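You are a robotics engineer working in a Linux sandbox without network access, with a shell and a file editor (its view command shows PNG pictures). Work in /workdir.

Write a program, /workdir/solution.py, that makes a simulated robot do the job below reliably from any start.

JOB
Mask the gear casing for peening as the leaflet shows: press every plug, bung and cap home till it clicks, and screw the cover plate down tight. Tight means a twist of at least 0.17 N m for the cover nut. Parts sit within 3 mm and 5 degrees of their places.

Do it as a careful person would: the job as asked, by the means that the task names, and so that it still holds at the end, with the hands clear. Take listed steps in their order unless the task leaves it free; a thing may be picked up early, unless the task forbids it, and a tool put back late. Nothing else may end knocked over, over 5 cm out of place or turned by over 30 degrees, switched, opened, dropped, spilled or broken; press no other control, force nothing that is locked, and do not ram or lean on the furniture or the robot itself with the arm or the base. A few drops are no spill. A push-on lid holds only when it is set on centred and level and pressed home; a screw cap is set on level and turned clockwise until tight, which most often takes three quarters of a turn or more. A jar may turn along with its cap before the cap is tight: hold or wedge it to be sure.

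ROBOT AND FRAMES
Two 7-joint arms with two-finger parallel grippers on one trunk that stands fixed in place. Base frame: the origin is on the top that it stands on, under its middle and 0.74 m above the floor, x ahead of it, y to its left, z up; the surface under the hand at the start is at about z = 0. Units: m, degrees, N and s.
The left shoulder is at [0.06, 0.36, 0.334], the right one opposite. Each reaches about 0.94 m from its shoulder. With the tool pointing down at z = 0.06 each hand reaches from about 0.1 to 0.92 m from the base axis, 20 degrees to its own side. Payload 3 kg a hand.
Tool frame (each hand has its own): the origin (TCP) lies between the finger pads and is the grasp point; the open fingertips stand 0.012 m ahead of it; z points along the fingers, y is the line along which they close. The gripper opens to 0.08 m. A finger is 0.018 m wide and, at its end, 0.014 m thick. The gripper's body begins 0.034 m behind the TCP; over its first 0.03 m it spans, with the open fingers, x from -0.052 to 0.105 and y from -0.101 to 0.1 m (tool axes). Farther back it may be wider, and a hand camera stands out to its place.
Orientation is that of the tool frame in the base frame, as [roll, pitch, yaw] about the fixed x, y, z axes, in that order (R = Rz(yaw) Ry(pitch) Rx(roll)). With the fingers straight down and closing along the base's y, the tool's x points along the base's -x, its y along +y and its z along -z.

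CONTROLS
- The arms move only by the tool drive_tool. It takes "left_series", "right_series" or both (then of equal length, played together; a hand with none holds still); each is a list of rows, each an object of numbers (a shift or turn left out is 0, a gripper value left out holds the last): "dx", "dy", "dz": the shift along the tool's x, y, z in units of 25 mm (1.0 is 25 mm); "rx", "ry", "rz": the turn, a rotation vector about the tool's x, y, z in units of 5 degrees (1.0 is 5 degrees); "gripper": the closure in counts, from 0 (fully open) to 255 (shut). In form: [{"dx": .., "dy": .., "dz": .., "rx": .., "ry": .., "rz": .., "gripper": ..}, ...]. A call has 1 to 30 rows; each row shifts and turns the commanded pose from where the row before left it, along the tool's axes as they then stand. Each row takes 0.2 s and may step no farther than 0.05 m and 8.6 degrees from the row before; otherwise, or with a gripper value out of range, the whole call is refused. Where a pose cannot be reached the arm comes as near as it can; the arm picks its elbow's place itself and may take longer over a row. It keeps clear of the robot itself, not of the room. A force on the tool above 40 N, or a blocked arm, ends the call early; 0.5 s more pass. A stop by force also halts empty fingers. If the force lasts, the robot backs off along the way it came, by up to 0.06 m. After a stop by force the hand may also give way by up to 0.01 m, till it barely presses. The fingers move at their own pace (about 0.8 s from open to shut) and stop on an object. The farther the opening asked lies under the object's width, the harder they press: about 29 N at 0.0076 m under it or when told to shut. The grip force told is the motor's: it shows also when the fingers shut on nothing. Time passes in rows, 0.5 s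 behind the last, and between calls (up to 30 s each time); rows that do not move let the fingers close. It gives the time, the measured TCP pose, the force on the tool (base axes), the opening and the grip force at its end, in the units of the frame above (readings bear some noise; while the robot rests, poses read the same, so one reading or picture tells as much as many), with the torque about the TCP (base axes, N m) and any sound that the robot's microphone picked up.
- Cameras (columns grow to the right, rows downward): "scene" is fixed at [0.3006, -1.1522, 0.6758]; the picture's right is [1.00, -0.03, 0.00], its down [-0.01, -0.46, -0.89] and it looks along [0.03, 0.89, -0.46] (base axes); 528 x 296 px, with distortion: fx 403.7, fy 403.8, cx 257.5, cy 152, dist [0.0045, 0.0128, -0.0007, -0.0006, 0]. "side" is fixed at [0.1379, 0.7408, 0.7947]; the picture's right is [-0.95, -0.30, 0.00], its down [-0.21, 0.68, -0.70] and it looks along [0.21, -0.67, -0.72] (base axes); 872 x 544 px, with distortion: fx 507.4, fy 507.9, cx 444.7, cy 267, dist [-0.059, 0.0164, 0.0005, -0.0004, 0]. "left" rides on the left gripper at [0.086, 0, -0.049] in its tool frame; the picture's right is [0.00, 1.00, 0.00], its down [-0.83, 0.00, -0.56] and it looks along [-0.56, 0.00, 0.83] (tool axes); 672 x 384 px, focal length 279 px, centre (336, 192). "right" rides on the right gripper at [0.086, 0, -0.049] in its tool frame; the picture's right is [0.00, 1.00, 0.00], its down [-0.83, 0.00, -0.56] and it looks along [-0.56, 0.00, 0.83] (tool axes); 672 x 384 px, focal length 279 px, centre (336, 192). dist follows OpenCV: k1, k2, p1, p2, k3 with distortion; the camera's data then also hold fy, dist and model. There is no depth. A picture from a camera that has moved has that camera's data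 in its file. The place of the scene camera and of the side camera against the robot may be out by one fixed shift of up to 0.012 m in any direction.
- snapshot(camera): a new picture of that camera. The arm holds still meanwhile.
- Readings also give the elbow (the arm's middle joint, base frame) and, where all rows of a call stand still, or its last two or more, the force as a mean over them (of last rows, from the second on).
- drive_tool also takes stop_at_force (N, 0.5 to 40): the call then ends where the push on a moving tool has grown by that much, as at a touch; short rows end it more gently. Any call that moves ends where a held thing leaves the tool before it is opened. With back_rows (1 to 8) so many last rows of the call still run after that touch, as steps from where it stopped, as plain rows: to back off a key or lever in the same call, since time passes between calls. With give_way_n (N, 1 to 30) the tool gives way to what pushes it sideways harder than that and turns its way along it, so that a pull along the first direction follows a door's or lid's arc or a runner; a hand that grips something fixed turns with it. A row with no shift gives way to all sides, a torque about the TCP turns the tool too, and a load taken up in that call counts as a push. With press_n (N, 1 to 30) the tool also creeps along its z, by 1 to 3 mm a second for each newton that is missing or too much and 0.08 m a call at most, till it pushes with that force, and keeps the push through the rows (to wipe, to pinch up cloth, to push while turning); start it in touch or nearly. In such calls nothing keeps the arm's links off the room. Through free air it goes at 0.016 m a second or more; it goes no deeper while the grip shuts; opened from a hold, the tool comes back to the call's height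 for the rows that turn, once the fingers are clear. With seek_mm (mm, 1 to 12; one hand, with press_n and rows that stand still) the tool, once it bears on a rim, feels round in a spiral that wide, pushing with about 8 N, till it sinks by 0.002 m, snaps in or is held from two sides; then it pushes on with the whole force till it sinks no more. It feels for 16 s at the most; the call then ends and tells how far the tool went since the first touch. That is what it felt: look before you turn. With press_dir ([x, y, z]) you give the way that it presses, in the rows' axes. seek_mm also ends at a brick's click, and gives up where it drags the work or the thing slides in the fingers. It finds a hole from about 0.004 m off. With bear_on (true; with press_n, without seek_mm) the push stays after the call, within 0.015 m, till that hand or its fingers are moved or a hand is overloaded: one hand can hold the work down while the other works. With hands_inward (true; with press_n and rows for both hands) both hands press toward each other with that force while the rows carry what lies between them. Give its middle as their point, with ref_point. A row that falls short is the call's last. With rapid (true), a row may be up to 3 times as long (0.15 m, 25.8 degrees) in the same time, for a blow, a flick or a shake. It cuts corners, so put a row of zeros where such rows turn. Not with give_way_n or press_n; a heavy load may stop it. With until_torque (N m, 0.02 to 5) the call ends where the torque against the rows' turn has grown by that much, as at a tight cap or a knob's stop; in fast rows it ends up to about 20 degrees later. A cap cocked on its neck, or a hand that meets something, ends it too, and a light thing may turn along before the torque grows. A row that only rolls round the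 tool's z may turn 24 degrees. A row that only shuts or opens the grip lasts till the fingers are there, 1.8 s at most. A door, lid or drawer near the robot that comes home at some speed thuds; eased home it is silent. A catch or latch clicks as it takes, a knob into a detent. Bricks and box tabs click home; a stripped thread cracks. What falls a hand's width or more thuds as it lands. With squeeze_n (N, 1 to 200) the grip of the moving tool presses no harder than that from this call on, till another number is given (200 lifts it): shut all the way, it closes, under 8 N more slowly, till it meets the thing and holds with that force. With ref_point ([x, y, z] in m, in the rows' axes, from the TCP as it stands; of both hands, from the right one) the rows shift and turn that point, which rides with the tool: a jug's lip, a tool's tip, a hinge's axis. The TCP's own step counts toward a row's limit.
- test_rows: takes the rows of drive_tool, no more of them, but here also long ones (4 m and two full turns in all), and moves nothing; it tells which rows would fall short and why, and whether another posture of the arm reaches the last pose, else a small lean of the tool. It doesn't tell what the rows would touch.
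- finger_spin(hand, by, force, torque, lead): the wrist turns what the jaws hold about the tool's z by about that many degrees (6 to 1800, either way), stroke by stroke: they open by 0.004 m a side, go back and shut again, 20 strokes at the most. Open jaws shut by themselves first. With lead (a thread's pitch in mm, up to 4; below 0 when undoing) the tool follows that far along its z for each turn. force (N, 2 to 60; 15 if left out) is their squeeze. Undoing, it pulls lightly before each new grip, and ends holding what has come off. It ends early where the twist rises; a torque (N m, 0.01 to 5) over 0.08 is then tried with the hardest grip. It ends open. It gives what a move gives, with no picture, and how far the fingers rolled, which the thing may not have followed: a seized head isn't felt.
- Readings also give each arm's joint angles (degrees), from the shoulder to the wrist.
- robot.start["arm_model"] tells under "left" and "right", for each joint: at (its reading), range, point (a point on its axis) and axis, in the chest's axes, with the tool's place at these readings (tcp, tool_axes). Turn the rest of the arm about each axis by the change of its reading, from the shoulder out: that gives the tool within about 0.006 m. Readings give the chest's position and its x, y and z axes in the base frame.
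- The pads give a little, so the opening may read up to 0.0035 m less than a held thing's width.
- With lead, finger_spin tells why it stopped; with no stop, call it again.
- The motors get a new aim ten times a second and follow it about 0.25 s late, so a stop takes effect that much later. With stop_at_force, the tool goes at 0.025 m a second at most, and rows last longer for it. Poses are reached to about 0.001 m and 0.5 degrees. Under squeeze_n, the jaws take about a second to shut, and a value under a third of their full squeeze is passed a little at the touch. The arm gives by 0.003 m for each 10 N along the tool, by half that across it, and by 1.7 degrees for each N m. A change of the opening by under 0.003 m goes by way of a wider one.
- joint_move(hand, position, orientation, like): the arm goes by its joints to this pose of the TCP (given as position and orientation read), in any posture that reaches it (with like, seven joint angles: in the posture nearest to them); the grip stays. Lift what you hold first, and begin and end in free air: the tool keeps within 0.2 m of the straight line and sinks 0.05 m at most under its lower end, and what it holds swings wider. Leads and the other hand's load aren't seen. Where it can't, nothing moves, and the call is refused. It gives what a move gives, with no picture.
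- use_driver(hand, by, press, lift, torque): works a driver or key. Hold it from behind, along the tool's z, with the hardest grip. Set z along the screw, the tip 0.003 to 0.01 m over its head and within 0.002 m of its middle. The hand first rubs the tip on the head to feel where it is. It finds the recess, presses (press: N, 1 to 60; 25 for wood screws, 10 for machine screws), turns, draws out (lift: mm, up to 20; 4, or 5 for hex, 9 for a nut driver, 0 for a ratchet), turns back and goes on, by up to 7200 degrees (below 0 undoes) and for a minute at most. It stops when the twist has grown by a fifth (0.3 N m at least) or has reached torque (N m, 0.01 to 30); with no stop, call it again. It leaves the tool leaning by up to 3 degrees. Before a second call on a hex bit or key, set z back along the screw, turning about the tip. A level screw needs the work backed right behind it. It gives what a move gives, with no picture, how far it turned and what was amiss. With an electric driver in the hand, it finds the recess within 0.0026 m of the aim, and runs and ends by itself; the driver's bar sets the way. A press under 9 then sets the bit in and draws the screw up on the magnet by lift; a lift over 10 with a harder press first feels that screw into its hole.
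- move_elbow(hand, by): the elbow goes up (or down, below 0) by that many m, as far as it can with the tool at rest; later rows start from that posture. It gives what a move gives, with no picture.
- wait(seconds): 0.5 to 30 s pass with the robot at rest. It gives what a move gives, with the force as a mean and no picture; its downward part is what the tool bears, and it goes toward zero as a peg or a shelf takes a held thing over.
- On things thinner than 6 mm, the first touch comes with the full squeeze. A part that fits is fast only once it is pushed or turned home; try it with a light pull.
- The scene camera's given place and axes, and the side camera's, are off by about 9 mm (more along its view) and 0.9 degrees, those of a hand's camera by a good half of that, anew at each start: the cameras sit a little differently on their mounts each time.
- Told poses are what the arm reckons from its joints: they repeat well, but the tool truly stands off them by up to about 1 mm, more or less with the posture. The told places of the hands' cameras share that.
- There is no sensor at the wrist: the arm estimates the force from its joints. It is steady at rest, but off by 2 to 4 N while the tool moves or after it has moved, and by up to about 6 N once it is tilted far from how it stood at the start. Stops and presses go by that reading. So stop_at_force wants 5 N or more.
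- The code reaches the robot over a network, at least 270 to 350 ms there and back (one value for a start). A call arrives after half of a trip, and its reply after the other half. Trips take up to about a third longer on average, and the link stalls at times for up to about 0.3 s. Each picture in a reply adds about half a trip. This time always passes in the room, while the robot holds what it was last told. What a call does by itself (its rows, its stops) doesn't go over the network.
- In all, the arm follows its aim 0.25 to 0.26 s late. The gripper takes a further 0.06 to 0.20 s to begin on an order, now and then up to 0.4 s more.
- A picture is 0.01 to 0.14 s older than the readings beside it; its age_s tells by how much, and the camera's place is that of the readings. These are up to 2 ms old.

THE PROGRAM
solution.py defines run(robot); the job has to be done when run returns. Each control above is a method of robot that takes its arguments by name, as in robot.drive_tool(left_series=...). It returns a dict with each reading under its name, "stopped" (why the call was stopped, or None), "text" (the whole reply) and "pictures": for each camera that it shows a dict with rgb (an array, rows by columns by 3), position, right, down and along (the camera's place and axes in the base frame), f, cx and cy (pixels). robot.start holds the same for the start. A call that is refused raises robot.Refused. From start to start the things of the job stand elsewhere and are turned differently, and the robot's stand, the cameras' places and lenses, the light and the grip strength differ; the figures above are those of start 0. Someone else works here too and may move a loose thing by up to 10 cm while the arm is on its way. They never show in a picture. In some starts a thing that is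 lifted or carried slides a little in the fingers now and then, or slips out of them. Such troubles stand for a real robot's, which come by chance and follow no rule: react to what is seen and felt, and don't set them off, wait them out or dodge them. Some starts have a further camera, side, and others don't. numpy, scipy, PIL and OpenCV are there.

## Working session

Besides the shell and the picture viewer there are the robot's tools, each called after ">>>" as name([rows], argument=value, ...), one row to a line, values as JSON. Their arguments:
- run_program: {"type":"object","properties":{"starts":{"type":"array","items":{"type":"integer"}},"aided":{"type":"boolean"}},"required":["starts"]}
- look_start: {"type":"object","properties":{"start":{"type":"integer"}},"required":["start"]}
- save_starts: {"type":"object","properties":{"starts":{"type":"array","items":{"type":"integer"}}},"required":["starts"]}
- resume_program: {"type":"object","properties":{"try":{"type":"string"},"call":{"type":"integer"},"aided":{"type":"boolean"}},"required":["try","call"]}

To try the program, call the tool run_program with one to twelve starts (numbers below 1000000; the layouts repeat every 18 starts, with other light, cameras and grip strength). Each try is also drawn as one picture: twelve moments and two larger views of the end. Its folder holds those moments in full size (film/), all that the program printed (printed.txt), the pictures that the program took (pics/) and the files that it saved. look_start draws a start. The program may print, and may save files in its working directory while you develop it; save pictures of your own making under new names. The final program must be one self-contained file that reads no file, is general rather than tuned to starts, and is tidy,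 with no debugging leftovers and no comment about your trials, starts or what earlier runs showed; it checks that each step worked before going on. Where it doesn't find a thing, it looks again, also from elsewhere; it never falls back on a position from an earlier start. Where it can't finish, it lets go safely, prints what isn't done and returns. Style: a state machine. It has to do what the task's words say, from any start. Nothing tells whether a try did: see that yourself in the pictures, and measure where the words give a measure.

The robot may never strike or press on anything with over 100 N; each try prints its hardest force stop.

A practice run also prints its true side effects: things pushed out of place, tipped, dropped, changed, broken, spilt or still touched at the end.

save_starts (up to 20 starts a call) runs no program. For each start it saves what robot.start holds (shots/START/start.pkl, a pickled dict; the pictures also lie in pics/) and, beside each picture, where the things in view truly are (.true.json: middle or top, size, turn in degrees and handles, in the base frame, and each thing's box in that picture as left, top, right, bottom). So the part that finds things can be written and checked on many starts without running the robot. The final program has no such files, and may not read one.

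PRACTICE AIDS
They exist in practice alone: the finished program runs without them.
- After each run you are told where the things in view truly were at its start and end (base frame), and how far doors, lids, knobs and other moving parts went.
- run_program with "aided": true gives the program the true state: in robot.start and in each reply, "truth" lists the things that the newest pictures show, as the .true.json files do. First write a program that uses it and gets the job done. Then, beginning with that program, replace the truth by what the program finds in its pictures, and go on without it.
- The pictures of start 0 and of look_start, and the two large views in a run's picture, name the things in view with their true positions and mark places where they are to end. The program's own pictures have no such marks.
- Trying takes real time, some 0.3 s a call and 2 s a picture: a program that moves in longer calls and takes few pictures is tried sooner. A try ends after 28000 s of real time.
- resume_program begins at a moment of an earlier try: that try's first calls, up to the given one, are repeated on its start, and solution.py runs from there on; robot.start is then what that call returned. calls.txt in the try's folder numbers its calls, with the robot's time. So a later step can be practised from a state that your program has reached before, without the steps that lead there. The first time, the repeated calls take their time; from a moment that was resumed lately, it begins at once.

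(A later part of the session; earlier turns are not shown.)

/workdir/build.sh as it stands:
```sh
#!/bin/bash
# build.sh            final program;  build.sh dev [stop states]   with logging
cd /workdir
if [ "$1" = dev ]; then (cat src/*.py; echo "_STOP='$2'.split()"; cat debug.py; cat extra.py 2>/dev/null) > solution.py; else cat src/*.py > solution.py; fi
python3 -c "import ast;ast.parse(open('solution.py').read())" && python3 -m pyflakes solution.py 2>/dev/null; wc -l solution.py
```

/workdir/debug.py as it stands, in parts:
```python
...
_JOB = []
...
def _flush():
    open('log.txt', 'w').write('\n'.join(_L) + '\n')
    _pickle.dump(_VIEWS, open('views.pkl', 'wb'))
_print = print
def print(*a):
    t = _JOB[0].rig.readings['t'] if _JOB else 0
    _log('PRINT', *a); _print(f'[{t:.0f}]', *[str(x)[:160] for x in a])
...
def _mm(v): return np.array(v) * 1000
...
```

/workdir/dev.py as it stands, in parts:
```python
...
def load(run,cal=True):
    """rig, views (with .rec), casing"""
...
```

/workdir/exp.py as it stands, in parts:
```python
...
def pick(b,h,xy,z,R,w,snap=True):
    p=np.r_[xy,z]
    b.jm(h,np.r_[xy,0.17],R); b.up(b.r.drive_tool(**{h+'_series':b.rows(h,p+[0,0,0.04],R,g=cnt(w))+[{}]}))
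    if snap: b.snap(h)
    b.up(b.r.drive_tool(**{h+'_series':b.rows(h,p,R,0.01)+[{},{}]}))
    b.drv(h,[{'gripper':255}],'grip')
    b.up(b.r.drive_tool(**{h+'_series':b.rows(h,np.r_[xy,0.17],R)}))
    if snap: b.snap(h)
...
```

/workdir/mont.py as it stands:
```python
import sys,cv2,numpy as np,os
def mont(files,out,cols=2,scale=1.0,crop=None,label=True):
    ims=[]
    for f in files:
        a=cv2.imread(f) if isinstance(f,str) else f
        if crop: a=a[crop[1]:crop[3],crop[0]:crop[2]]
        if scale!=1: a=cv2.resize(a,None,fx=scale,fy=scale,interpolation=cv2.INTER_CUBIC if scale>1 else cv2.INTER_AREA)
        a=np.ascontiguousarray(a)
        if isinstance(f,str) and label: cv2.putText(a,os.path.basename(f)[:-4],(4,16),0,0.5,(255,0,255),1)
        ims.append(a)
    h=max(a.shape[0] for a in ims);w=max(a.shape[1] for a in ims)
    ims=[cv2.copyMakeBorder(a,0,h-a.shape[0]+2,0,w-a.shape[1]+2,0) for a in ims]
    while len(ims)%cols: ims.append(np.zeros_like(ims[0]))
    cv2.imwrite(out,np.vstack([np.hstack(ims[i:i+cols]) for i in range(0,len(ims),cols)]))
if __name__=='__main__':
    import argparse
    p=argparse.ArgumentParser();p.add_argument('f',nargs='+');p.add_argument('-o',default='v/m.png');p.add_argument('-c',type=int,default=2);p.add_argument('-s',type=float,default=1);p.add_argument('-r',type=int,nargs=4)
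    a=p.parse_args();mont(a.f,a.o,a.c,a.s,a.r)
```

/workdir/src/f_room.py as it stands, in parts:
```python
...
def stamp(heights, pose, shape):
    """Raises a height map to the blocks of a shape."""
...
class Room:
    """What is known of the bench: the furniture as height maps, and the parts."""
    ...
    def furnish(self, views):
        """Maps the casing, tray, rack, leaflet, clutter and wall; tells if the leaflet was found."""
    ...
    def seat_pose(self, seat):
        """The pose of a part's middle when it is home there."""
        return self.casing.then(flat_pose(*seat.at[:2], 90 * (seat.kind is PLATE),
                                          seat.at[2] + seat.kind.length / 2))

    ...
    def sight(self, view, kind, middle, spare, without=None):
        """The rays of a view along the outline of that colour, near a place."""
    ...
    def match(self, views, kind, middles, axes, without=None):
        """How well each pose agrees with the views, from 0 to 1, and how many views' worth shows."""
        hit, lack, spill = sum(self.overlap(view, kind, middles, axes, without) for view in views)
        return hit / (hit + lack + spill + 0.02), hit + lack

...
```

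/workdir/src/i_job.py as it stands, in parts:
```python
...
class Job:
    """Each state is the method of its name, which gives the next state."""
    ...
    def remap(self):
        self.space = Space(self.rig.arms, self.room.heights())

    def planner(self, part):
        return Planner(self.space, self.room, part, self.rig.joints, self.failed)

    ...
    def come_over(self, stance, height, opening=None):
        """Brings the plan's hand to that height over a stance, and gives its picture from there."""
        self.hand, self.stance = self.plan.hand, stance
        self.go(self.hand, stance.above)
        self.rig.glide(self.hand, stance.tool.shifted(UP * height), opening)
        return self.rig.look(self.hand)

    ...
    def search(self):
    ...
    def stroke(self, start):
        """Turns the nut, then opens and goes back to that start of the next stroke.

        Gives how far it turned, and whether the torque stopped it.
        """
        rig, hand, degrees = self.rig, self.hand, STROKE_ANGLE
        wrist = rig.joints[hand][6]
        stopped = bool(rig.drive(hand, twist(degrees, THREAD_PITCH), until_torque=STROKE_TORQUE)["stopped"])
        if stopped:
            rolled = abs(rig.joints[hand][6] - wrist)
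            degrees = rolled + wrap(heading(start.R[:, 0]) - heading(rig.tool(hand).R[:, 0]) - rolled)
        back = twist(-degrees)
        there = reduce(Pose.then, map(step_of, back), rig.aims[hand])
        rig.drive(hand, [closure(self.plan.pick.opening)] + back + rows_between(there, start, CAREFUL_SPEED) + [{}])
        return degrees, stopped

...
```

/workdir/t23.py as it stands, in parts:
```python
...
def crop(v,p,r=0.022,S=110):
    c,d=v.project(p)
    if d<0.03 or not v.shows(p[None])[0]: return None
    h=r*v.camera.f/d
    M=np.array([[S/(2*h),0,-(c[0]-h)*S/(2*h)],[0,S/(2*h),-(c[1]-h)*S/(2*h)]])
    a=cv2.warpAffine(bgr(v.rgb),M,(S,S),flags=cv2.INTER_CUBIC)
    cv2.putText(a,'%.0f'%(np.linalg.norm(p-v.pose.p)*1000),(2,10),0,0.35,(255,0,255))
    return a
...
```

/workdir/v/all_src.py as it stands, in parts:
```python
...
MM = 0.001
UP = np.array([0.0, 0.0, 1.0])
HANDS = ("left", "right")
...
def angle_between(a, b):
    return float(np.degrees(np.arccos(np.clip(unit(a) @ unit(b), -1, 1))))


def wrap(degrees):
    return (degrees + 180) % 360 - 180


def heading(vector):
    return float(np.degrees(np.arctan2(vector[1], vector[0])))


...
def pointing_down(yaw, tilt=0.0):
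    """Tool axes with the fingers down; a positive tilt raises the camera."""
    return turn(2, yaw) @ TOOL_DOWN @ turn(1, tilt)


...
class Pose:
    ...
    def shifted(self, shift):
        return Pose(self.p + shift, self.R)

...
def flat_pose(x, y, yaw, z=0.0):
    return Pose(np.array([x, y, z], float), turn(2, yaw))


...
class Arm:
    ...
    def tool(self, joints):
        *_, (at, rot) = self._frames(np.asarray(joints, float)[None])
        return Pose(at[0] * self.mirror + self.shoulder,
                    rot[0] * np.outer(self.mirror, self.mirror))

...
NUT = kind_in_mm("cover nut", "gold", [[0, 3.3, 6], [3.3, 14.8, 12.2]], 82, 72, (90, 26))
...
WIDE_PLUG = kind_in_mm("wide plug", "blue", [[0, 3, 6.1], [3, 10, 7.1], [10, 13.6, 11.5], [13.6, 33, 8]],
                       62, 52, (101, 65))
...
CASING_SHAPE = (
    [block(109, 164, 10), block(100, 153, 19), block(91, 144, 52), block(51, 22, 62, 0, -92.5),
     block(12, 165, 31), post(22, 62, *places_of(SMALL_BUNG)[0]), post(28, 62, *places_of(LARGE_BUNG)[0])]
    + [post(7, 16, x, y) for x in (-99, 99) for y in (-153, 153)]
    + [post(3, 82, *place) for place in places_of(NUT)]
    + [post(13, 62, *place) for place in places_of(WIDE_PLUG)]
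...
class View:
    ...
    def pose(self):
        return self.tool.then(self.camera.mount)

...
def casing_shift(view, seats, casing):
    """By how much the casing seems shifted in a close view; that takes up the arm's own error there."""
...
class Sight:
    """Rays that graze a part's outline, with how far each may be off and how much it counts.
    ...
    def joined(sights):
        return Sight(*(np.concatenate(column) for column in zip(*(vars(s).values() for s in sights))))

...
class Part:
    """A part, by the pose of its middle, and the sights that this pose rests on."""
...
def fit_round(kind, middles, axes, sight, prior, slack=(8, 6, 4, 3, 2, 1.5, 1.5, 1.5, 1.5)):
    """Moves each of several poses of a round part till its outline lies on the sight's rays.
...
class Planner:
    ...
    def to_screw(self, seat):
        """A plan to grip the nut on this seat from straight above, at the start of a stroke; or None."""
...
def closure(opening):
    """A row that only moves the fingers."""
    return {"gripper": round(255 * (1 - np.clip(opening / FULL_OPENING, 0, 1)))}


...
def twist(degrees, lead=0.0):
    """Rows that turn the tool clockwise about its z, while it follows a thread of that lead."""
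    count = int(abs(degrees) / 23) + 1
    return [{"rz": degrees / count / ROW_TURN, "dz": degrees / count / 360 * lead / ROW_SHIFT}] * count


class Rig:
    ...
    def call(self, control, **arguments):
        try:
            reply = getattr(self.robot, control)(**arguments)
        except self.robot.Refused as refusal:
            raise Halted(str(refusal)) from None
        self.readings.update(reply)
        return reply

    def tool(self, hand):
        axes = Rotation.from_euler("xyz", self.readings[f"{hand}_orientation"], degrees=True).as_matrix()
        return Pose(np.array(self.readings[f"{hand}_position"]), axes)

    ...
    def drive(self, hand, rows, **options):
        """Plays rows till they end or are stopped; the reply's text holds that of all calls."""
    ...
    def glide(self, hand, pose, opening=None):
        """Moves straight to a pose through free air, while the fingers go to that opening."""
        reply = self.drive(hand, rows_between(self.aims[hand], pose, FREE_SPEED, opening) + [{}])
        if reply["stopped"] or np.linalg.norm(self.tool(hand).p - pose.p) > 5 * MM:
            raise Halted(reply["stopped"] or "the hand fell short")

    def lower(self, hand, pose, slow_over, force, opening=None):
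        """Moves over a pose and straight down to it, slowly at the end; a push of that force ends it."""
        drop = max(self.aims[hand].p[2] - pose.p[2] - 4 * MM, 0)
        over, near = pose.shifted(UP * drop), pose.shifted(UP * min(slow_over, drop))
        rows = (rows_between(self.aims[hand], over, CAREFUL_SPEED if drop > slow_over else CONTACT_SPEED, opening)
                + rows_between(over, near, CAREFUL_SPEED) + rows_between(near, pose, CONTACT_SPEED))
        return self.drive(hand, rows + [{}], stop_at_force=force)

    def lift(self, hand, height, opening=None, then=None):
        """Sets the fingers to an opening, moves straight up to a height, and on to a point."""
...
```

```bash
cd /workdir && awk '/^TIGHTEN/{p=1} /^APPROACH small bung/{p=0} p' runs/019_start21/log.txt | sed 's/(the readings are from after the stop)//; s/until_torque/ut/; s/the torque against the turn/TQ/' | cut -c1-215
```

```text
TIGHTEN cover nut
  88 t203.1 joint r [324.2  26.2 150.3] q [  48    5    8  144   -2   31 -173] d4 F [-0.4  0.3  0.9] g33.0/0 e [-0.4 -0.1  0.3] 
  89 t204.6 drive3 r [324.2  26.5 118.9] q [  48   10    8  144   -3   27 -172]  F [-0.5  0.   0.6] g34.2/0 e [-0.4  0.2 -0.4] 
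  90 snapshot right
  91 t207.5 drive8 r [324.1  26.6  94. ] q [  48   14    7  144   -4   23 -171]  F [-1.4 -0.8  1.3] g34.2/0 e [-0.4  0.3 -0.3] {'stop_at_force': 10}
  92 t209.0 drive1 r [324.4  26.3  94.1] q [  48   14    7  144   -4   23 -171]  F [-0.4 -1.   0.7] g24.3/21 e [-0.1  0.  -0.2] 
  93 t212.2 drive12 r [324.9  25.5  93.4] q [ 99  18 -39 142  27  26  76]  F [-2.  -4.5  3.6] g23.7/21 e [ 0.4 -0.8 -0.2] {'ut': 0.25}
  94 t216.6 drive15 r [324.3  26.7  93.2] q [  48   14    7  144   -4   23 -171]  F [ 0.9 -0.2  0.4] g34.8/0 e [-0.2  0.4 -0.7] 
    stroke (270, False, 0.09)
  95 t217.9 drive1 r [324.5  26.5  93.2] q [  48   14    7  144   -4   23 -171]  F [ 2.5 -1.9 -0.1] g23.7/21 e [ 0.   0.2 -0.7] 
  96 t222.4 drive12 r [323.9  26.3  92.7] q [ 99  18 -39 142  27  26  76]  F [-4.4 -3.5  0.3] g23.7/21 e [-0.6  0.  -0.5] {'ut': 0.25}
  97 t226.2 drive14 r [324.3  26.5  92.4] q [  49   14    6  144   -4   23 -172]  F [ 0.6  0.2 -0.6] g34.8/0 e [-0.2  0.2 -0.8] 
    stroke (270, False, 0.09)
  98 t227.4 drive1 r [324.5  26.3  92.4] q [  49   14    6  144   -4   23 -172]  F [ 1.3 -0.7 -1.7] g23.7/21 e [ 0.   0.  -0.8] 
  99 t231.5 drive12 r [323.8  26.3  91.8] q [ 98  18 -39 142  27  26  76]  F [-4.1 -3.7  2.8] g23.7/21 e [-0.7  0.  -0.6] {'ut': 0.25}
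  100 t235.7 drive14 r [324.2  26.3  90.6] q [  48   14    7  143   -5   23 -171]  F [-0.8 -1.9  0.9] g34.8/0 e [-0.3  0.  -1.8] 
    stroke (270, False, 0.12)
  101 t237.1 drive1 r [324.4  26.4  90.9] q [  48   14    7  143   -5   23 -171]  F [ 0.2 -1.8  1. ] g23.7/21 e [-0.1  0.1 -1.5] 
  102 t240.3 drive12 r [323.8  26.3  90.2] q [ 98  19 -38 142  27  26  76]  F [-1.6 -4.4  2.4] g23.7/21 e [-0.7  0.  -1.5] {'ut': 0.25}
  103 t244.6 drive14 r [324.1  26.5  89.7] q [  47   14    8  143   -5   22 -171]  F [ 0.3 -0.2 -0.5] g34.8/0 e [-0.4  0.2 -2. ] 
    stroke (270, False, 0.09)
  104 t245.8 drive1 r [324.2  26.4  89.7] q [  47   14    8  143   -5   22 -171]  F [ 1.4 -0.9 -0.1] g24.0/21 e [-0.3  0.1 -2. ] 
  105 t250.4 drive12 r [324.   26.2  89. ] q [ 98  19 -38 142  27  26  76]  F [-4.  -3.8  3.3] g24.0/21 e [-0.5 -0.1 -1.9] {'ut': 0.25}
  106 t254.7 drive14 r [324.2  26.4  88.4] q [  44   15   10  143   -7   22 -169]  F [-0.4  0.   0.9] g34.8/0 e [-0.3  0.1 -2.5] 
    stroke (270, False, 0.06)
  107 t255.9 drive1 r [324.3  26.3  88.4] q [  45   15   10  143   -7   22 -169]  F [0.  0.2 0.8] g24.0/21 e [-0.2  0.  -2.5] 
  108 t259.7 drive12 r [324.   25.8  87.8] q [ 80  16 -22 143  15  23   6]  F [-0.2 -0.4  0.5] g24.0/21 e [-0.5 -0.5 -2.4] {'ut': 0.25} STOP 9 (right): the torque grew by the amount asked
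  109 t263.1 drive12 r [324.2  26.3  90.4] q [  45   14   10  143   -7   23 -169]  F [-0.7 -2.   1.2] g34.8/0 e [-0.3  0.   0.2] 
    stroke (191, True, 0.2)
  110 t264.4 drive1 r [324.3  26.1  90.3] q [  45   14   10  143   -7   23 -169]  F [-0.8 -0.8  0.7] g24.3/21 e [-0.2 -0.2  0.1] 
  111 t267.6 drive12 r [324.   26.2  89.8] q [ 95  18 -35 142  25  25  78]  F [-2.9 -0.3  4.7] g24.3/21 e [-0.5 -0.1  0.4] {'ut': 0.25}
  112 t271.6 drive15 r [323.8  25.9  89.2] q [  43   15   12  143   -8   22 -169]  F [-0.3 -0.4  0.6] g34.2/0 e [-0.7 -0.4 -0.4] 
    stroke (270, False, 0.09)
  113 t272.8 drive1 r [323.9  25.9  89.2] q [  43   15   12  143   -8   22 -169]  F [ 0.4 -1.4 -0.1] g24.3/21 e [-0.6 -0.4 -0.4] 
  114 t277.6 drive12 r [324.1  26.   88.5] q [ 93  18 -34 142  25  25  78]  F [0.3 1.5 0. ] g24.3/21 e [-0.4 -0.3 -0.4] {'ut': 0.25}
  115 t281.4 drive14 r [324.   26.1  88.1] q [  42   15   12  143   -8   22 -168]  F [-0.4 -0.9  0.3] g34.2/0 e [-0.5 -0.2 -0.8] 
    stroke (270, False, 0.21)
  116 t282.6 drive1 r [324.1  26.1  88.1] q [  42   15   12  143   -8   22 -168]  F [ 1.  -1.5 -0.6] g24.3/21 e [-0.4 -0.2 -0.8] 
  117 t286.4 drive12 r [324.1  25.9  87.4] q [ 94  18 -34 142  25  24  77]  F [-0.2  1.9  1.3] g23.7/21 e [-0.4 -0.4 -0.7] {'ut': 0.25}
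  118 t290.2 drive14 r [323.9  25.8  87.2] q [  44   15   11  143   -8   22 -169]  F [-0.2 -0.7  0.6] g34.8/0 e [-0.6 -0.5 -0.9] 
    stroke (270, False, 0.22)
  119 t291.4 drive1 r [323.9  25.9  87.2] q [  44   15   11  143   -8   22 -169]  F [-0.3  0.6  0.2] g23.7/21 e [-0.6 -0.4 -0.9] 
  120 t293.7 drive12 r [325.1  25.3  87. ] q [ 59  15  -3 143   3  22 -91]  F [-0.7  1.1  0.7] g24.0/21 e [ 0.6 -1.  -0.4] {'ut': 0.25} STOP 5 (right): the force on the tool passed its limit at 40 N 
  121 t296.2 drive7 r [324.4  26.2  88. ] q [  43   15   12  143   -7   22 -170]  F [ 0.   0.4 -0.3] g34.2/0 e [-0.1 -0.1 -0. ] 
    stroke (86, True, 0.04)
  122 t297.4 drive1 r [324.3  26.2  88. ] q [  43   15   12  143   -7   22 -169]  F [ 0.2 -0.1  0.3] g24.0/21 e [-0.2 -0.1 -0. ] 
  123 t298.5 drive12 r [324.5  26.3  87.9] q [  42   15   12  143   -8   22 -164]  F [-0.5  0.   2.1] g24.0/20 e [0.  0.  0.6] {'ut': 0.25} STOP 2 (right): the torque grew by the amount asked
  124 t300.4 drive4 r [324.5  26.2  87.8] q [  42   15   13  143   -8   22 -168]  F [-0.5  0.6  0.5] g34.8/0 e [ 0.  -0.1 -0.2] 
    stroke (5, True, 0.15)
  125 t301.6 drive1 r [324.4  26.2  87.8] q [  42   15   13  143   -8   22 -168]  F [-0.2  1.6  0.9] g23.7/21 e [-0.1 -0.1 -0.2] 
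  126 t302.7 drive12 r [324.5  26.3  87.6] q [  41   15   13  143   -9   22 -164]  F [ 1.6  0.3 -0.8] g24.0/21 e [0.  0.  0.3] {'ut': 0.25} STOP 2 (right): the torque grew by the amount asked
  127 t304.9 drive4 r [324.4  26.2  88.5] q [  40   15   14  143   -9   22 -167]  F [-0.1  0.2  0.7] g34.8/0 e [-0.1 -0.1  0.5] 
    stroke (4, True, 0.11)
  128 t306.7 drive5 r [324.3  26.3 149.8] q [  38    5   17  144   -3   31 -172]  F [-1.7 -0.1 -0.3] g34.8/0 e [-0.3  0.  -0.2] 
  129 snapshot right
    shows_at ('cover nut', np.True_)
CHOOSE 
  plan left cover nut [400.6 -99.   12.4] t5 -> [255.6  26.3  79.4] cost 3.9 0.7 1.7 th0 o0.0 z16.9 w18 cpu 0.7
APPROACH cover nut
  130 t309.9 joint r [445.9 -35.2 220.6] q [  31   -1   10  141   -6   32 -146] d20 F [ 0.6 -0.2 -0.9] g34.8/0 e [0.3 0.3 0.2] 
  131 t315.8 joint r [ 369.4 -817.1  318.1] q [-139    7   85  120   -7   58  -22] d2 F [ 0.1  1.8 -0.6] g34.8/0 e [-0.2  0.3  0.3] 
  132 t320.8 joint l [577.8  37.7 342.3] q [ -2   6  36 114  -9  51  25] d4 F [-0.4 -0.1  1.6] g54.6/0 e [-0.2 -0.2  0.1] 
  133 t323.3 joint l [400.4 -99.6 149.5] q [ 50  20   4 120  -8  43  46] d1 F [ 1.5 -0.4  0.8] g54.6/0 e [ 0.   0.1 -0.5] 
  134 t324.9 drive4 l [400.2 -99.6  71.3] q [ 51  29   3 120 -10  34  48]  F [1.5 0.3 1.1] g42.6/0 e [-0.2  0.1 -0.5] 
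  135 snapshot left
  plan left cover nut [400.6 -99.1  12.2] t5 -> [255.6  26.3  79.4] cost 3.3 0.2 1.3 th0 o0.0 z18.4 w18 cpu 0.7
GRIP cover nut
  136 t329.5 drive14 l [400.2 -99.8  23.4] q [ 51  36   2 118 -11  30  48]  F [0.7 0.8 2. ] g42.6/0 e [-0.1  0.2  0.3] {'stop_at_force': 10}
  137 t331.4 drive1 l [400.2 -99.8  23.5] q [ 51  36   2 118 -11  30  48]  F [0.7 0.6 1.9] g24.3/22 e [-0.1  0.2  0.4] 
  138 t333.5 drive6 l [399.9 -99.2 150.5] q [ 50  20   5 120  -8  43  46]  F [ 0.6  0.5 -0.1] g24.3/22 e [-0.5  0.5  0.5] 
  held [-0.2 -0.  11.2] lean 0.2 0.0  
CARRY cover nut
  139 t335.8 joint l [255.5  26.2 150.2] q [ 60  -7   0 159   0  28  60] d3 F [0.1 0.7 0.2] g24.3/21 e [-0.1 -0.1  0.2] 
  140 t337.2 drive3 l [255.5  26.7 115.7] q [ 59   0   0 159   0  21  60]  F [ 0.3 -1.3  0.8] g24.3/21 e [-0.1  0.4  0.3] 
  141 snapshot left
    in_hand True
  held [-0.1  0.1 11.4] lean 0.2 0.1 shift [ 0.3 -0.2  0. ]
SET cover nut
  142 t341.1 drive12 l [255.9  25.5  96.9] q [ 59   4   1 158   0  18  60]  F [ 0.9 -0.6  0.5] g24.3/21 e [ 0.1 -0.5  1.3] {'stop_at_force': 7} STOP 12 (left): the force on the tool changed by as much as was asked; 
RELEASE cover nut
  143 t343.1 drive5 l [255.1  26.8 150.3] q [ 58  -7   1 159   0  28  60]  F [0.3 0.3 0.6] g33.3/0 e [-0.5  0.5  0.3] 
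  144 snapshot left
    shows_at ('cover nut', np.True_)
CHOOSE 
TIGHTEN cover nut
  145 t345.9 joint l [255.3  26.7 150.1] q [ 55  -7   5 159   1  28  89] d7 F [1.3 0.1 1.2] g33.3/0 e [-0.3  0.4  0.1] 
  146 t347.8 drive3 l [255.3  26.4 119.3] q [ 55  -1   5 159   0  22  90]  F [1.4 1.6 1.8] g34.2/0 e [-0.3  0.1 -0. ] 
  147 snapshot left
  148 t350.8 drive8 l [255.2  26.1  94.2] q [ 54   4   5 158  -2  17  91]  F [1.9 0.1 0.3] g34.2/0 e [-0.1 -0.3 -0.1] {'stop_at_force': 10}
  149 t352.0 drive1 l [255.6  25.5  94.5] q [ 54   4   5 158  -2  17  91]  F [ 2.5 -1.   0.2] g24.3/21 e [ 0.3 -0.9  0.2] 
  150 t355.2 drive12 l [256.   25.4  93.9] q [  32    5   26  158   -7   17 -175]  F [ 0.7 -3.8  1.8] g24.3/21 e [ 0.7 -1.   0.3] {'ut': 0.25}
  151 t359.6 drive15 l [255.2  26.7  93.3] q [ 54   4   5 158  -1  17  91]  F [1.6 0.2 1.9] g34.5/0 e [-0.1  0.3 -0.6] 
    stroke (270, False, -0.14)
  152 t361.0 drive1 l [255.9  25.6  93.7] q [ 54   4   5 158  -1  17  91]  F [ 2.9 -2.4  0.2] g24.3/21 e [ 0.6 -0.8 -0.2] 
  153 t364.3 drive12 l [255.6  25.7  93.1] q [  31    5   27  158   -8   17 -175]  F [ 2.  -3.7  4.1] g24.3/21 e [ 0.3 -0.7 -0.1] {'ut': 0.25}
  154 t368.2 drive14 l [255.5  26.9  92.1] q [ 54   5   5 158  -2  17  91]  F [2.2 1.2 1.1] g34.5/0 e [ 0.2  0.5 -1.1] 
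    stroke (270, False, -0.1)
  155 t369.6 drive1 l [256.1  25.8  92.9] q [ 54   5   5 158  -2  17  91]  F [ 1.9 -2.8  1.4] g24.3/21 e [ 0.8 -0.6 -0.3] 
  156 t372.9 drive12 l [255.7  25.9  91.9] q [  29    6   29  158  -10   17 -174]  F [ 2.7 -3.4  4.3] g24.3/20 e [ 0.4 -0.5 -0.5] {'ut': 0.25}
  157 t377.1 drive14 l [255.5  26.5  91.3] q [ 54   5   5 158  -2  17  91]  F [1.2 0.3 0.7] g34.5/0 e [ 0.2  0.1 -1.1] 
    stroke (270, False, -0.13)
  158 t378.4 drive1 l [256.   25.8  91.4] q [ 54   5   5 158  -2  16  91]  F [ 3.4 -3.1  1.1] g24.3/21 e [ 0.7 -0.6 -1. ] 
  159 t381.6 drive12 l [255.6  26.   90.7] q [  27    6   30  158  -10   17 -173]  F [ 2.7 -2.7  3.7] g24.3/21 e [ 0.3 -0.4 -1. ] {'ut': 0.25}
  160 t385.8 drive14 l [255.4  26.6  89.5] q [ 54   5   5 158  -2  17  91]  F [-0.5  0.3  1.4] g34.5/0 e [ 0.1  0.2 -2.2] 
    stroke (270, False, -0.03)
  161 t387.5 drive1 l [255.9  25.8  89.9] q [ 54   5   5 158  -2  17  91]  F [ 1.8 -2.2  0.4] g24.6/21 e [ 0.6 -0.6 -1.8] 
  162 t390.7 drive12 l [255.5  25.9  89. ] q [  25    6   32  158  -12   16 -172]  F [ 2.  -2.4  2.1] g24.6/21 e [ 0.2 -0.5 -1.9] {'ut': 0.25}
  163 t394.6 drive14 l [255.3  26.6  88.9] q [ 54   5   5 158  -2  16  91]  F [ 0.6 -0.9  0.9] g34.5/0 e [-0.   0.2 -2. ] 
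    stroke (270, False, -0.05)
  164 t396.0 drive1 l [255.9  25.6  89.1] q [ 54   5   5 158  -2  16  91]  F [ 3.4 -2.7  1.8] g24.6/21 e [ 0.6 -0.8 -1.8] 
  165 t399.3 drive12 l [255.5  25.7  88.3] q [  24    7   33  158  -13   17 -171]  F [ 1.8 -3.1  4.5] g24.6/21 e [ 0.2 -0.7 -1.9] {'ut': 0.25}
  166 t403.1 drive14 l [255.2  26.2  87.5] q [ 55   6   4 158  -2  16  91]  F [0.9 0.4 0.9] g34.5/0 e [-0.1 -0.2 -2.7] 
    stroke (270, False, -0.02)
  167 t404.5 drive1 l [255.6  25.5  87.5] q [ 55   6   4 158  -1  16  91]  F [ 3.3 -2.3  1.7] g24.6/21 e [ 0.3 -0.9 -2.7] 
  168 t407.8 drive12 l [255.9  25.6  86.9] q [  22    7   34  158  -14   17 -170]  F [ 2.4 -1.9  3.9] g24.6/21 e [ 0.6 -0.8 -2.5] {'ut': 0.25}
  169 t411.6 drive14 l [255.3  27.   86.5] q [ 55   6   4 158  -2  16  91]  F [ 1.  -0.4  1.4] g34.5/0 e [-0.   0.6 -2.9] 
    stroke (270, False, -0.08)
  170 t413.0 drive1 l [256.1  25.8  87.1] q [ 55   6   4 158  -2  16  91]  F [ 4.6 -0.1  3. ] g24.6/21 e [ 0.8 -0.6 -2.3] 
  171 t416.3 drive12 l [255.4  26.   86.4] q [  21    8   35  158  -15   17 -170]  F [1.1 0.2 5. ] g24.6/21 e [ 0.1 -0.4 -2.3] {'ut': 0.25}
  172 t420.7 drive14 l [255.3  26.4  84.9] q [ 56   6   3 158  -2  16  91]  F [1.9 0.3 2. ] g34.5/0 e [-0.   0.  -3.8] 
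    stroke (270, False, -0.09)
  173 t422.1 drive1 l [255.8  25.6  84.7] q [ 56   6   3 158  -2  16  91]  F [ 2.3 -4.8  0.6] g24.6/21 e [ 0.5 -0.8 -4. ] 
  174 t425.7 drive12 l [255.9  25.7  84.6] q [ 34   7  24 158 -10  16 -90]  F [ 1.4 -0.8  2.4] g24.0/21 e [ 0.6 -0.7 -3.3] {'ut': 0.25} STOP 10 (left): the force on the tool passed its limit at 40 N 
  175 t429.1 drive12 l [255.1  26.5  88.3] q [ 57   5   3 158  -1  16  90]  F [0.4 0.3 1.2] g33.9/0 e [-0.2  0.1  0.3] 
    stroke (186, True, -0.13)
  176 t430.3 drive1 l [255.6  25.7  88.3] q [ 57   6   3 158  -1  16  90]  F [ 2.4 -3.8  0. ] g24.3/21 e [ 0.3 -0.7  0.3] 
  177 t435.1 drive12 l [255.1  26.5  87.5] q [  24    7   32  158  -13   16 -171]  F [0.3 0.  5.2] g24.6/21 e [-0.2  0.1  0.2] {'ut': 0.25}
  178 t440.0 drive15 l [255.2  26.4  87. ] q [ 56   6   3 158  -2  16  92]  F [-0.1  1.7 -0.2] g34.2/0 e [-0.1  0.  -1. ] 
    stroke (270, False, 0.06)
  179 t441.4 drive1 l [255.8  25.7  88.1] q [ 56   6   4 158  -2  16  92]  F [2.2 0.  3.6] g24.3/21 e [ 0.5 -0.7  0.1] 
  180 t446.2 drive12 l [255.3  26.   87.6] q [  22    7   34  158  -14   16 -170]  F [1.4 1.  5.7] g24.3/21 e [-0.  -0.4  0.3] {'ut': 0.25}
  181 t450.7 drive15 l [255.1  26.8  86.6] q [ 56   6   4 158  -2  16  92]  F [-0.6  0.6  1.1] g34.2/0 e [-0.2  0.4 -1.4] 
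    stroke (270, False, -0.01)
  182 t452.5 drive5 l [255.8  26.6 148.8] q [ 55  -6   5 159   0  28  89]  F [-0.9  0.5 -0.4] g34.2/0 e [ 0.2  0.3 -1.2] 
  183 snapshot left
    shows_at ('cover nut', np.True_)
CHOOSE 
  plan left small bung [ 326.1 -189.3   20. ] t1 -> [290.1 105.8  68.5] cost 2.7 0.3 0.7 th14 o0.0 z30.2 w18 cpu 2.0
```

```bash
cd /workdir && cat > st.py <<'E'
import sys,re,glob
for d in sorted(glob.glob(f'runs/{sys.argv[1]}_start*'),key=lambda d:int(d.split('start')[1])):
    L=open(d+'/log.txt').read().split('\n'); out=[];cur=None;last=''
    for i,l in enumerate(L):
        if l.startswith('TIGHTEN'): cur=[];out.append(cur)
        if 'until_torque' in l: last=l
        m=re.match(r'\s+stroke \((-?\d+), (\w+)',l)
        if m:
            g=re.search(r'g[\d.]+/(\d+)',last).group(1); z=re.search(r'\[[^\]]*?([\d.]+) *\] q',last).group(1)
            if not cur: cur.append(f'{last.split()[3]} F{g}:')
            cur.append('.' if m.group(2)=='False' and 'limit' not in last else m.group(1)+('!' if 'limit' in last else '')+f'@{float(z):.0f}')
    print(d[5:],' | '.join(' '.join(c) for c in out))
E
python3 st.py 019
```

```text
019_start18 l F30: . . . . . . . . 48@85 132@88 19@88 110@88 22@88 44@88 | l F30: . . . . . . . . 32@85 . 64@88 98@88 9@88 41@88
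019_start19 l F20: . . . 130@91 . . . 40@88 . 139@89 43@88 14@88 | l F20: . . 214@92 . . . . . 95@86 74@88 . 68@88 17@89 13@87
019_start20 r F31: . . . . . . . . 10@85 14@88 19@87 | r F31: . . . . . . . . 17@85 11@88 36@88
019_start21 r F21: . . . . . 191@88 . . . 86!@87 5@88 4@88 | l F21: . . . . . . . . 186!@85 . .
019_start22 r F24: . . . . . . . . . 186!@84 . | r F24: . . . . . . . . . 268@84 .
019_start23 r F38: . . . . . . . . 39@85 16@88 41@88 | r F38: . . . . . . . . 42@85 17@88 42@87
019_start24 l F42: . . . . . . . . 16@85 2@88 13@88 | l F42: . . . . . . . . 13@85 23@88 3@89
019_start25 r F38: . . . . . . . . 26@85 28@87 2@88 | r F39: 31@89 26@89 32@89 | l F39: . . 52@92 . . . . . 235@87 1@88 3@88
019_start26 l F33: . . . . . . . . 29@85 6@88 6@88 | l F34: . . . . . . . . 31@85 4@88 10@89
019_start27 r F23: . . . . . . . . 264!@84 80@88 19@88 . 51@88 | r F23: . . . . . . . . . 65@84 . .
019_start28 r F21: . . . . . . . . 13@85 165@87 116@88 82@88 53@88 . | l F21: . . . . . . . . 233!@85 . .
019_start29 l F44: . . . . . . . . 15@85 26@88 1@88 | l F44: . . . . . . . . 24@85 4@88 32@88
```

```bash
cd /workdir && cat > lg.sh <<'E'
#!/bin/bash
# lg.sh run from_t to_t
python3 - "$@" <<'P'
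import sys,re
t=0;a,b=float(sys.argv[2]),float(sys.argv[3]);skip=False
for l in open(f'/workdir/runs/{sys.argv[1]}/log.txt'):
    m=re.match(r'\s+\d+ t([\d.]+)',l)
    if m: t=float(m.group(1))
    if a<=t<=b:
        if re.match(r'\s+\d+ snapshot',l) and len(sys.argv)<5: continue
        l=re.sub(r' e \[[^\]]*\]','',l.rstrip())
        for x,y in (('the force on the tool changed by as much as was asked','FSTOP'),("; the commanded pose now lies on the row's",''),('stop_at_force','saf'),('the force on the tool passed its limit at','LIMIT'),('(the readings are from after the stop)',''),('until_torque','ut'),('the torque grew by the amount asked','TQ')): l=l.replace(x,y)
        print(re.sub(r'\s+',' ',l).replace('[ ','[')[:190])
P
E
chmod +x lg.sh; ./lg.sh 019_start27 770 830; echo; ./lg.sh 019_start21 480 560 | grep -A7 "^CARRY wide"
```

```text
 312 t771.0 drive5 l [363.4 295.7 149.9] q [-1 -2 4 152 20 64 18] F [-2. -1.2 -3. ] g24.1/0
 shows_at ('wide plug', np.True_)
CHOOSE
 plan left wide plug [383. 568.8 16. ] t1 -> [317.2 295.9 68.5] cost 3.1 0.3 1.0 th28 o0.0 z30.2 w18 cpu 2.6
APPROACH wide plug
 314 t777.0 joint l [383.2 568. 149.5] q [-17 5 -13 140 -7 61 -10] d7 F [-2.2 0.1 -1.6] g24.1/0
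 315 t779.5 drive4 l [383. 568.7 79.6] q [-17 16 -12 140 -6 51 -10] F [-0.6 -0.5 -0.9] g33.9/0
 plan left wide plug [382.9 568.8 15.8] t1 -> [317.2 295.9 68.5] cost 3.1 0.3 1.0 th28 o0.0 z30.2 w18 cpu 0.7
GRIP wide plug
 317 t784.6 drive15 l [383.2 569.1 29.5] q [-18 23 -11 139 -4 44 -11] F [-0.7 -1.1 0.4] g33.9/0 {'saf': 10}
 318 t786.1 drive1 l [383.2 569.1 29.5] q [-18 23 -11 139 -4 44 -11] F [-0.6 -1. 0.5] g15.1/23
 319 t788.2 drive6 l [382.9 568.8 150.2] q [-17 5 -13 140 -7 61 -10] F [-1.9 0.1 -0.3] g15.1/23
 held [-5.8 -0. 12.4] lean 28.2 0.0
CARRY wide plug
 320 t790.1 joint l [316.8 295.1 149.9] q [3 -12 12 161 3 59 -3] d1 F [-1.4 1.2 -0.7] g15.1/23
 321 t791.6 drive3 l [316.9 295.6 106.9] q [2 -4 12 161 1 50 -1] F [-0.6 0.6 0.8] g15.1/23
 in_hand True
PRINT The wide plug has shifted in the fingers.
 held [-5.8 -0. 15.6] lean 32.2 -0.0 shift [-0.6 -0.2 0. ]
REPLAN wide plug
 323 t793.8 drive3 l [317.2 295.8 150.3] q [3 -12 12 161 2 59 -3] F [-1.2 -0.2 -1.1] g15.1/23
CARRY wide plug
 324 t795.5 joint l [320.7 294.8 149.8] q [17 -8 -2 157 -1 63 0] d1 F [-1.4 -0.3 -1.8] g15.1/23
 325 t796.9 drive3 l [320.7 295.4 109.8] q [16 -1 -2 158 0 56 0] F [-1.1 0. 1.1] g15.1/24
 in_hand True
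 held [-5.9 -0. 15.6] lean 33.4 -0.1 shift [-0.1 0.2 0. ]
SET wide plug
 327 t801.7 drive16 l [322.1 294.5 87.1] q [16 4 -2 157 0 52 0] F [1.5 -0.3 -2.5] g15.1/23 {'saf': 22} STOP 15 (left): FSTOP line, as far along as the tool got
 328 t804.5 drive9 l [321.6 294.7 83.7] q [16 5 -2 156 0 52 -1] F [-0.1 0.3 -7. ] g15.1/23 {'saf': 32} heard: snap STOP 9 (left): FSTOP line, as far along as the tool got
RELEASE wide plug
 329 t807.2 drive5 l [321.3 295.2 151.4] q [16 -7 -2 156 -1 65 0] F [-2. -2. -1.5] g24.1/0
 shows_at ('wide plug', np.True_)
CHOOSE
 plan left stud cap [169.2 -130.3 11. ] t1 -> [410.3 132.4 67. ] cost 3.0 1.0 1.2 th0 o0.0 z13.6 w18 cpu 1.2
APPROACH stud cap
 331 t811.3 joint l [168.4 -130.2 150.1] q [46 11 30 137 -9 34 -21] d1 F [0.2 0.9 -0.8] g24.1/0
 332 t813.0 drive4 l [169.2 -130.4 63.7] q [51 24 23 135 -22 24 -12] F [0.2 -0.5 -0.7] g33.0/0
 plan left stud cap [169.2 -130.3 10.9] t2 -> [410.3 132.4 67. ] cost 3.2 1.2 1.3 th0 o0.0 z15.1 w18 cpu 0.7
GRIP stud cap
 334 t817.9 drive14 l [168.6 -130.6 14.9] q [56 31 17 134 -28 16 -8] F [-0.3 0.2 -0.6] g33.0/0 {'saf': 10}
 335 t819.2 drive1 l [168.7 -130.5 14.9] q [56 31 17 134 -28 16 -8] F [-0.4 0.4 -0.6] g14.3/23
 336 t821.3 drive6 l [168.7 -130.4 150. ] q [44 11 33 138 -10 32 -21] F [-1. 0.1 -2.5] g14.3/23
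 held [0.5 0. 4. ] lean 0.0 0.0
CARRY stud cap
 337 t823.7 joint l [410.7 133.1 149.9] q [24 -2 9 153 1 29 32] d10 F [-1.1 -1.8 -2.3] g14.3/23
 338 t825.2 drive3 l [410.3 132.7 104.5] q [24 6 9 153 -2 21 34] F [-1.4 -0.5 -1.1] g14.3/23
 in_hand True
 held [0.3 0. 4.2] lean 0.7 -0.0 shift [0. 0.1 0. ]
SET stud cap

CARRY wide plug
 216 t537.3 joint r [267.1 245.7 150. ] q [75 29 -4 107 3 45 54] d1 F [0.1 0.2 -0.6] g15.3/22
 217 t538.8 drive3 r [267.3 246.1 104.3] q [74 33 -4 107 3 40 54] F [-0.7 0.6 0.2] g15.3/20
 in_hand True
 held [-0.5 0. 12.3] lean 2.9 0.2 shift [0.1 0.1 0. ]
SET wide plug
 219 t543.3 drive16 r [268.4 246.2 79.4] q [72 37 -2 105 6 40 51] F [0.5 -3.8 8.8] g15.3/21 {'saf': 22} heard: snap
RELEASE wide plug
```

```bash
cd /workdir && cat > t27.py <<'E'
from dev import *
from t23 import crop
import sys
ims=[]
for run,p in (('019_start27',(317.5,296,70)),('019_start21',(267.5,246,70))):
    rig,V,casing=load(run); p=np.array(p)/1000
    idx=[i for i,r in enumerate(V.recs) if r['readings']['t']>(805 if '27' in run else 545)]
    c=[]
    for i in idx:
        v=V[i]
        if np.linalg.norm(v.pose.p-p)<0.26:
            a=crop(v,p,0.03,160)
            if a is not None: c.append((np.linalg.norm(v.pose.p-p),i,a))
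    c.sort(key=lambda x:x[0]); ims+=[a for _,_,a in c[:6]]
    room=Room(); room.casing=casing; room.furnish(V[:14])
    for x in (p,p+[0.046,0,0]):
        part=Part(WIDE_PLUG,flat_pose(*x[:2],0,0.0685))
        s=Sight.joined([room.sight(V[i],WIDE_PLUG,part.pose.p,3*MM) for _,i,_ in c[:10]])
        m,a=fit_round(WIDE_PLUG,x[None],UP[None],s,lambda m,a:(m-x)/0.02,(4,3,2,1.5,1.5,1.5,1.5))
        print(run,m*1000,a,angle_between(a[0],UP))
mont(ims,'v/m.png',6)
E
OMP_NUM_THREADS=1 python3 t27.py; grep -n "t80[1-7]\." runs/019_start27/calls.txt | cut -c1-100; sed -n '325,331p' runs/019_start27/calls.txt | cut -c1-150
```

```text
019_start27 [[318.24 295.8   68.69]] [[ 0.07 -0.02  1.  ]] 4.190991802559397
019_start27 [[362.99 295.93  67.38]] [[-0.02  0.    1.  ]] 1.0562938646329947
019_start21 [[268.13 246.3   67.55]] [[0.06 0.01 1.  ]] 3.2377460839332377
019_start21 [[313.42 245.96  66.79]] [[ 0.02 -0.02  1.  ]] 1.439752015629638
325 796.9 s drive_tool
326 797.4 s snapshot
327 801.7 s drive_tool
328 804.5 s drive_tool
329 807.2 s drive_tool
330 807.6 s snapshot
331 811.3 s joint_move
```

View /workdir/v/m.png

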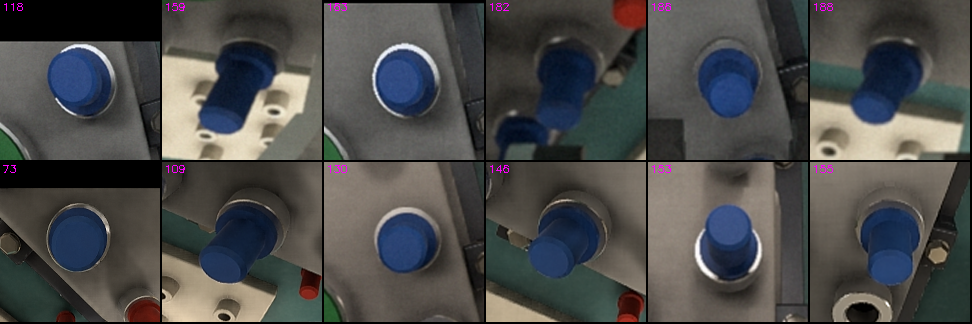

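```bash
cd /workdir && cat > resume.py <<'E'

def resumed(robot, run):
    st = _pickle.load(open(f'/workdir/runs/{run}/start.pkl', 'rb'))
    class Proxy:
        start = st
        def __getattr__(s, a): return getattr(robot, a)
    J = Job(Proxy()); _JOB[:] = [J, 'x']; rig = J.rig
    rig.call('wait', seconds=0.5); rig.aims = {h: rig.tool(h) for h in HANDS}
    c = _pickle.load(open(f'/workdir/runs/{run}/cal.pkl', 'rb')); J.room.casing = Pose(*c['casing'])
    for h in HANDS: rig.cameras[h].mount = Pose(*c['mounts'][h])
    J.room.ground = J.room.ground * (J.room.ground > 0.1); stamp(J.room.ground, J.room.casing, CASING_SHAPE); J.room.floor = J.room.ground; J.remap()
    return J
def tell(rig, hand, name, near=None):
    r = rig.call('snapshot', camera=hand)
    tr = r.get('truth') or []
    tr = tr['things'] if isinstance(tr, dict) else tr
    _print([(t['centre'], t.get('tilt')) for t in tr if t['name'] == name])
def run(robot):
    try: experiment(robot)
    except Exception: _print(_tb.format_exc()[-900:])
    finally: _flush()
E
cat > extra.py <<'E'
def experiment(robot):
    J = resumed(robot, '019_start27'); rig = J.rig; h = J.hand = 'left'
    tell(rig, h, 'wide plug')
    p = np.array([.3178, .296, .15])
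    t = Pose(p, pointing_down(heading(-rig.tool(h).R[:, 0])))
    rig.glide(h, t, 0); rig.glide(h, t.shifted(-UP * 0.04))
    for f in (10, 25, 35):
        r = rig.lower(h, t.shifted(-UP * 0.066), 0.03, f); _print(f, _mm(rig.tool(h).p), r['left_ft_force'], 'snap' in r['text'])
        rig.lift(h, 0.105)
    rig.lift(h, 0.15, 0.04); tell(rig, h, 'wide plug')
    seat = J.room.seats[2]
    nut = Part(NUT, J.room.seat_pose(seat)); J.part = nut
    J.plan = plan = J.planner(nut).to_screw(seat)
    view = J.come_over(plan.pick, 25 * MM, plan.pick.opening); h = J.hand
    start = plan.pick.tool.shifted(casing_shift(view, J.room.seats, J.room.casing))
    rig.lower(h, start, 3 * MM, 10)
    def tz(): return rig.readings[h + '_torque'][2]
    def trial(grip, thr, pre, step=23, deg=92):
        if pre: rig.drive(h, twist(20) + [{}])
        if grip: rig.drive(h, [closure(0)])
        a, t0 = heading(rig.tool(h).R[:, 0]), tz()
        r = rig.drive(h, [{'rz': step / 5}] * int(deg / step), until_torque=thr)
        out = f"{thr}:{wrap(a - heading(rig.tool(h).R[:, 0])):.0f}{'S' if r['stopped'] else ''}({t0:.2f},{tz():.2f})"
        rig.drive(h, [closure(0.034)]); rig.aims[h] = rig.tool(h); rig.glide(h, start)
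        return out
    for step, deg in ((23, 92), (3, 30)):
        for pre in (0, 1):
            _print('open', step, pre, *[trial(0, x, pre, step, deg) for x in (0.03, 0.06, 0.1, 0.15, 0.2)])
            _print('shut', step, pre, *[trial(1, x, pre, step, deg) for x in (0.15, 0.2, 0.25, 0.3, 0.35, 0.42)])
    for tq in (0.18, 0.25, 0.35):
        r = rig.call('finger_spin', hand=h, by=90, force=60, torque=tq, lead=0.1)
        _print(tq, [l for l in r['text'].split('\n') if not l.startswith(('left', 'right_', 'chest', 'right joint'))])
        rig.aims[h] = rig.tool(h); rig.glide(h, start, 0.034)
    rig.lift(h, 0.15)
E
cat resume.py extra.py > v/x.py; mv v/x.py extra.py; ./build.sh dev
```

```text
2382 solution.py
```

>>> resume_program(try="019_start27", call=329, aided=true)

```text
start 27: the program ran to its end; ended at 1223 s after 199 calls; force stops 1, the hardest at 40 N; side effects: none; picture: runs/020_start27/film.png
truly, at the start (base frame, m): cover plate middle [0.298, -0.1, 0.009], turned 6.0 degrees; small plug middle [0.413, 0.36, 0.017], turned -35.0 degrees; small plug middle [0.235, 0.233, 0.027], turned -113.0 degrees; small plug middle [0.213, 0.296, 0.017], turned -140.0 degrees; small plug middle [0.45, 0.545, 0.017], turned 37.0 degrees; small plug middle [0.484, 0.412, 0.017], turned 29.0 degrees; small plug middle [0.508, 0.109, 0.017], turned 62.0 degrees; wide plug middle [0.383, 0.569, 0.017], turned 119.0 degrees; wide plug middle [0.255, 0.487, 0.017], turned 13.0 degrees; large bung middle [0.401, -0.334, 0.017], turned 11.0 degrees; small bung middle [0.33, -0.2, 0.021], turned -94.0 degrees; stud cap middle [0.171, -0.191, 0.011], turned 60.0 degrees; stud cap middle [0.17, -0.131, 0.011], turned 67.0 degrees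; stud cap middle [0.389, -0.196, 0.015], turned -95.0 degrees; stud cap middle [0.593, -0.131, 0.011], turned -11.0 degrees; cover nut middle [0.181, 0.069, 0.008], turned -149.0 degrees
truly, at the end (base frame, m): cover plate middle [0.34, 0.076, 0.067], turned 90.0 degrees; small plug middle [0.413, 0.36, 0.017], turned -35.0 degrees; small plug middle [0.235, 0.233, 0.027], turned -113.0 degrees; small plug middle [0.213, 0.296, 0.017], turned -140.0 degrees; small plug middle [0.45, 0.545, 0.017], turned 37.0 degrees; small plug middle [0.484, 0.412, 0.017], turned 29.0 degrees; small plug middle [0.508, 0.109, 0.017], turned 62.0 degrees; wide plug middle [0.317, 0.296, 0.069], turned 86.0 degrees; wide plug middle [0.363, 0.296, 0.069], turned 13.0 degrees; large bung middle [0.34, 0.236, 0.069], turned -5.0 degrees; small bung middle [0.34, 0.156, 0.069], turned -94.0 degrees; stud cap middle [0.171, -0.191, 0.011], turned 60.0 degrees; stud cap middle [0.17, -0.131, 0.011], turned 67.0 degrees; stud cap middle [0.389, -0.196, 0.015], turned -95.0 degrees; stud cap middle [0.593, -0.131, 0.011], turned -11.0 degrees; cover nut middle [0.306, 0.076, 0.079], turned 77.0 degrees
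[([0.318, 0.296, 0.071], 5), ([0.363, 0.296, 0.069], 1)]
10 [317.7 295.6  98.9] [-0.6, -0.9, -2.3] False
25 [317.1 296.2  97.7] [-1.1, -0.2, -0.9] False
35 [317.9 295.8  97.4] [-1.3, -1.5, 0.2] False
[([0.317, 0.296, 0.069], 0), ([0.363, 0.296, 0.069], 1)]
open 23 0 0.03:53S(-0.04,0.12) 0.06:90S(0.00,0.05) 0.1:91S(-0.16,0.00) 0.15:92(0.04,0.09) 0.2:92(0.00,0.06)
shut 23 0 0.15:30S(-0.02,0.11) 0.2:83S(-0.04,0.04) 0.25:92(0.01,0.08) 0.3:92(0.05,0.08) 0.35:92(-0.11,-0.04) 0.42:92(0.02,-0.15)
open 23 1 0.03:92(0.08,-0.02) 0.06:92(0.04,-0.07) 0.1:93(0.15,0.10) 0.15:92(0.10,0.03) 0.2:92(-0.03,-0.03)
shut 23 1 0.15:0S(0.16,0.12) 0.2:9S(0.08,0.09) 0.25:92(0.11,-0.03) 0.3:92(0.10,0.18) 0.35:92(0.04,0.30) 0.42:92(0.09,0.18)
open 3 0 0.03:23S(-0.01,-0.01) 0.06:28S(0.05,0.06) 0.1:30(-0.03,-0.01) 0.15:30(-0.11,0.09) 0.2:30(0.08,0.09)
shut 3 0 0.15:1S(0.11,0.02) 0.2:30(0.19,0.25) 0.25:30(-0.03,0.09) 0.3:30(0.15,0.21) 0.35:30(0.03,0.26) 0.42:30(0.10,0.18)
open 3 1 0.03:1S(0.08,0.18) 0.06:10S(-0.06,0.12) 0.1:30(0.13,0.09) 0.15:30(0.05,-0.07) 0.2:30(-0.02,0.00)
shut 3 1 0.15:1S(0.27,-0.03) 0.2:30(-0.06,-0.07) 0.25:30(-0.15,0.10) 0.3:3S(-0.01,-0.03) 0.35:30(0.00,0.07) 0.42:30(0.00,-0.05)

    try: experiment(robot)
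         ~~~~~~~~~~^^^^^^^
  File "solution.py", line 2379, in experiment
    r = rig.call('finger_spin', hand=h, by=90, force=60, torque=tq, lead=0.1)
  File "solution.py", line 2280, in _wrapcall
    'F', np.array(R[h + '_ft_force']), 'g%.1f/%.0f' % (R[h + '_gripper_width'] * 1000, R[h + '_gripper_force']), 'e', _mm(R[h + '_position'] - _TGT(self, h, k, control)), opts or '', *extra)
                                                                                                                                               ~~~~^^^^^^^^^^^^^^^^^^^^^
  File "solution.py", line 2259, in _TGT
    return np.array(k['position']) if control == 'joint_move' else reduce(Pose.then, map(step_of, k[h + '_series']), self.aims[h]).p
                                                                                                  ~^^^^^^^^^^^^^^^
KeyError: 'right_series'
```

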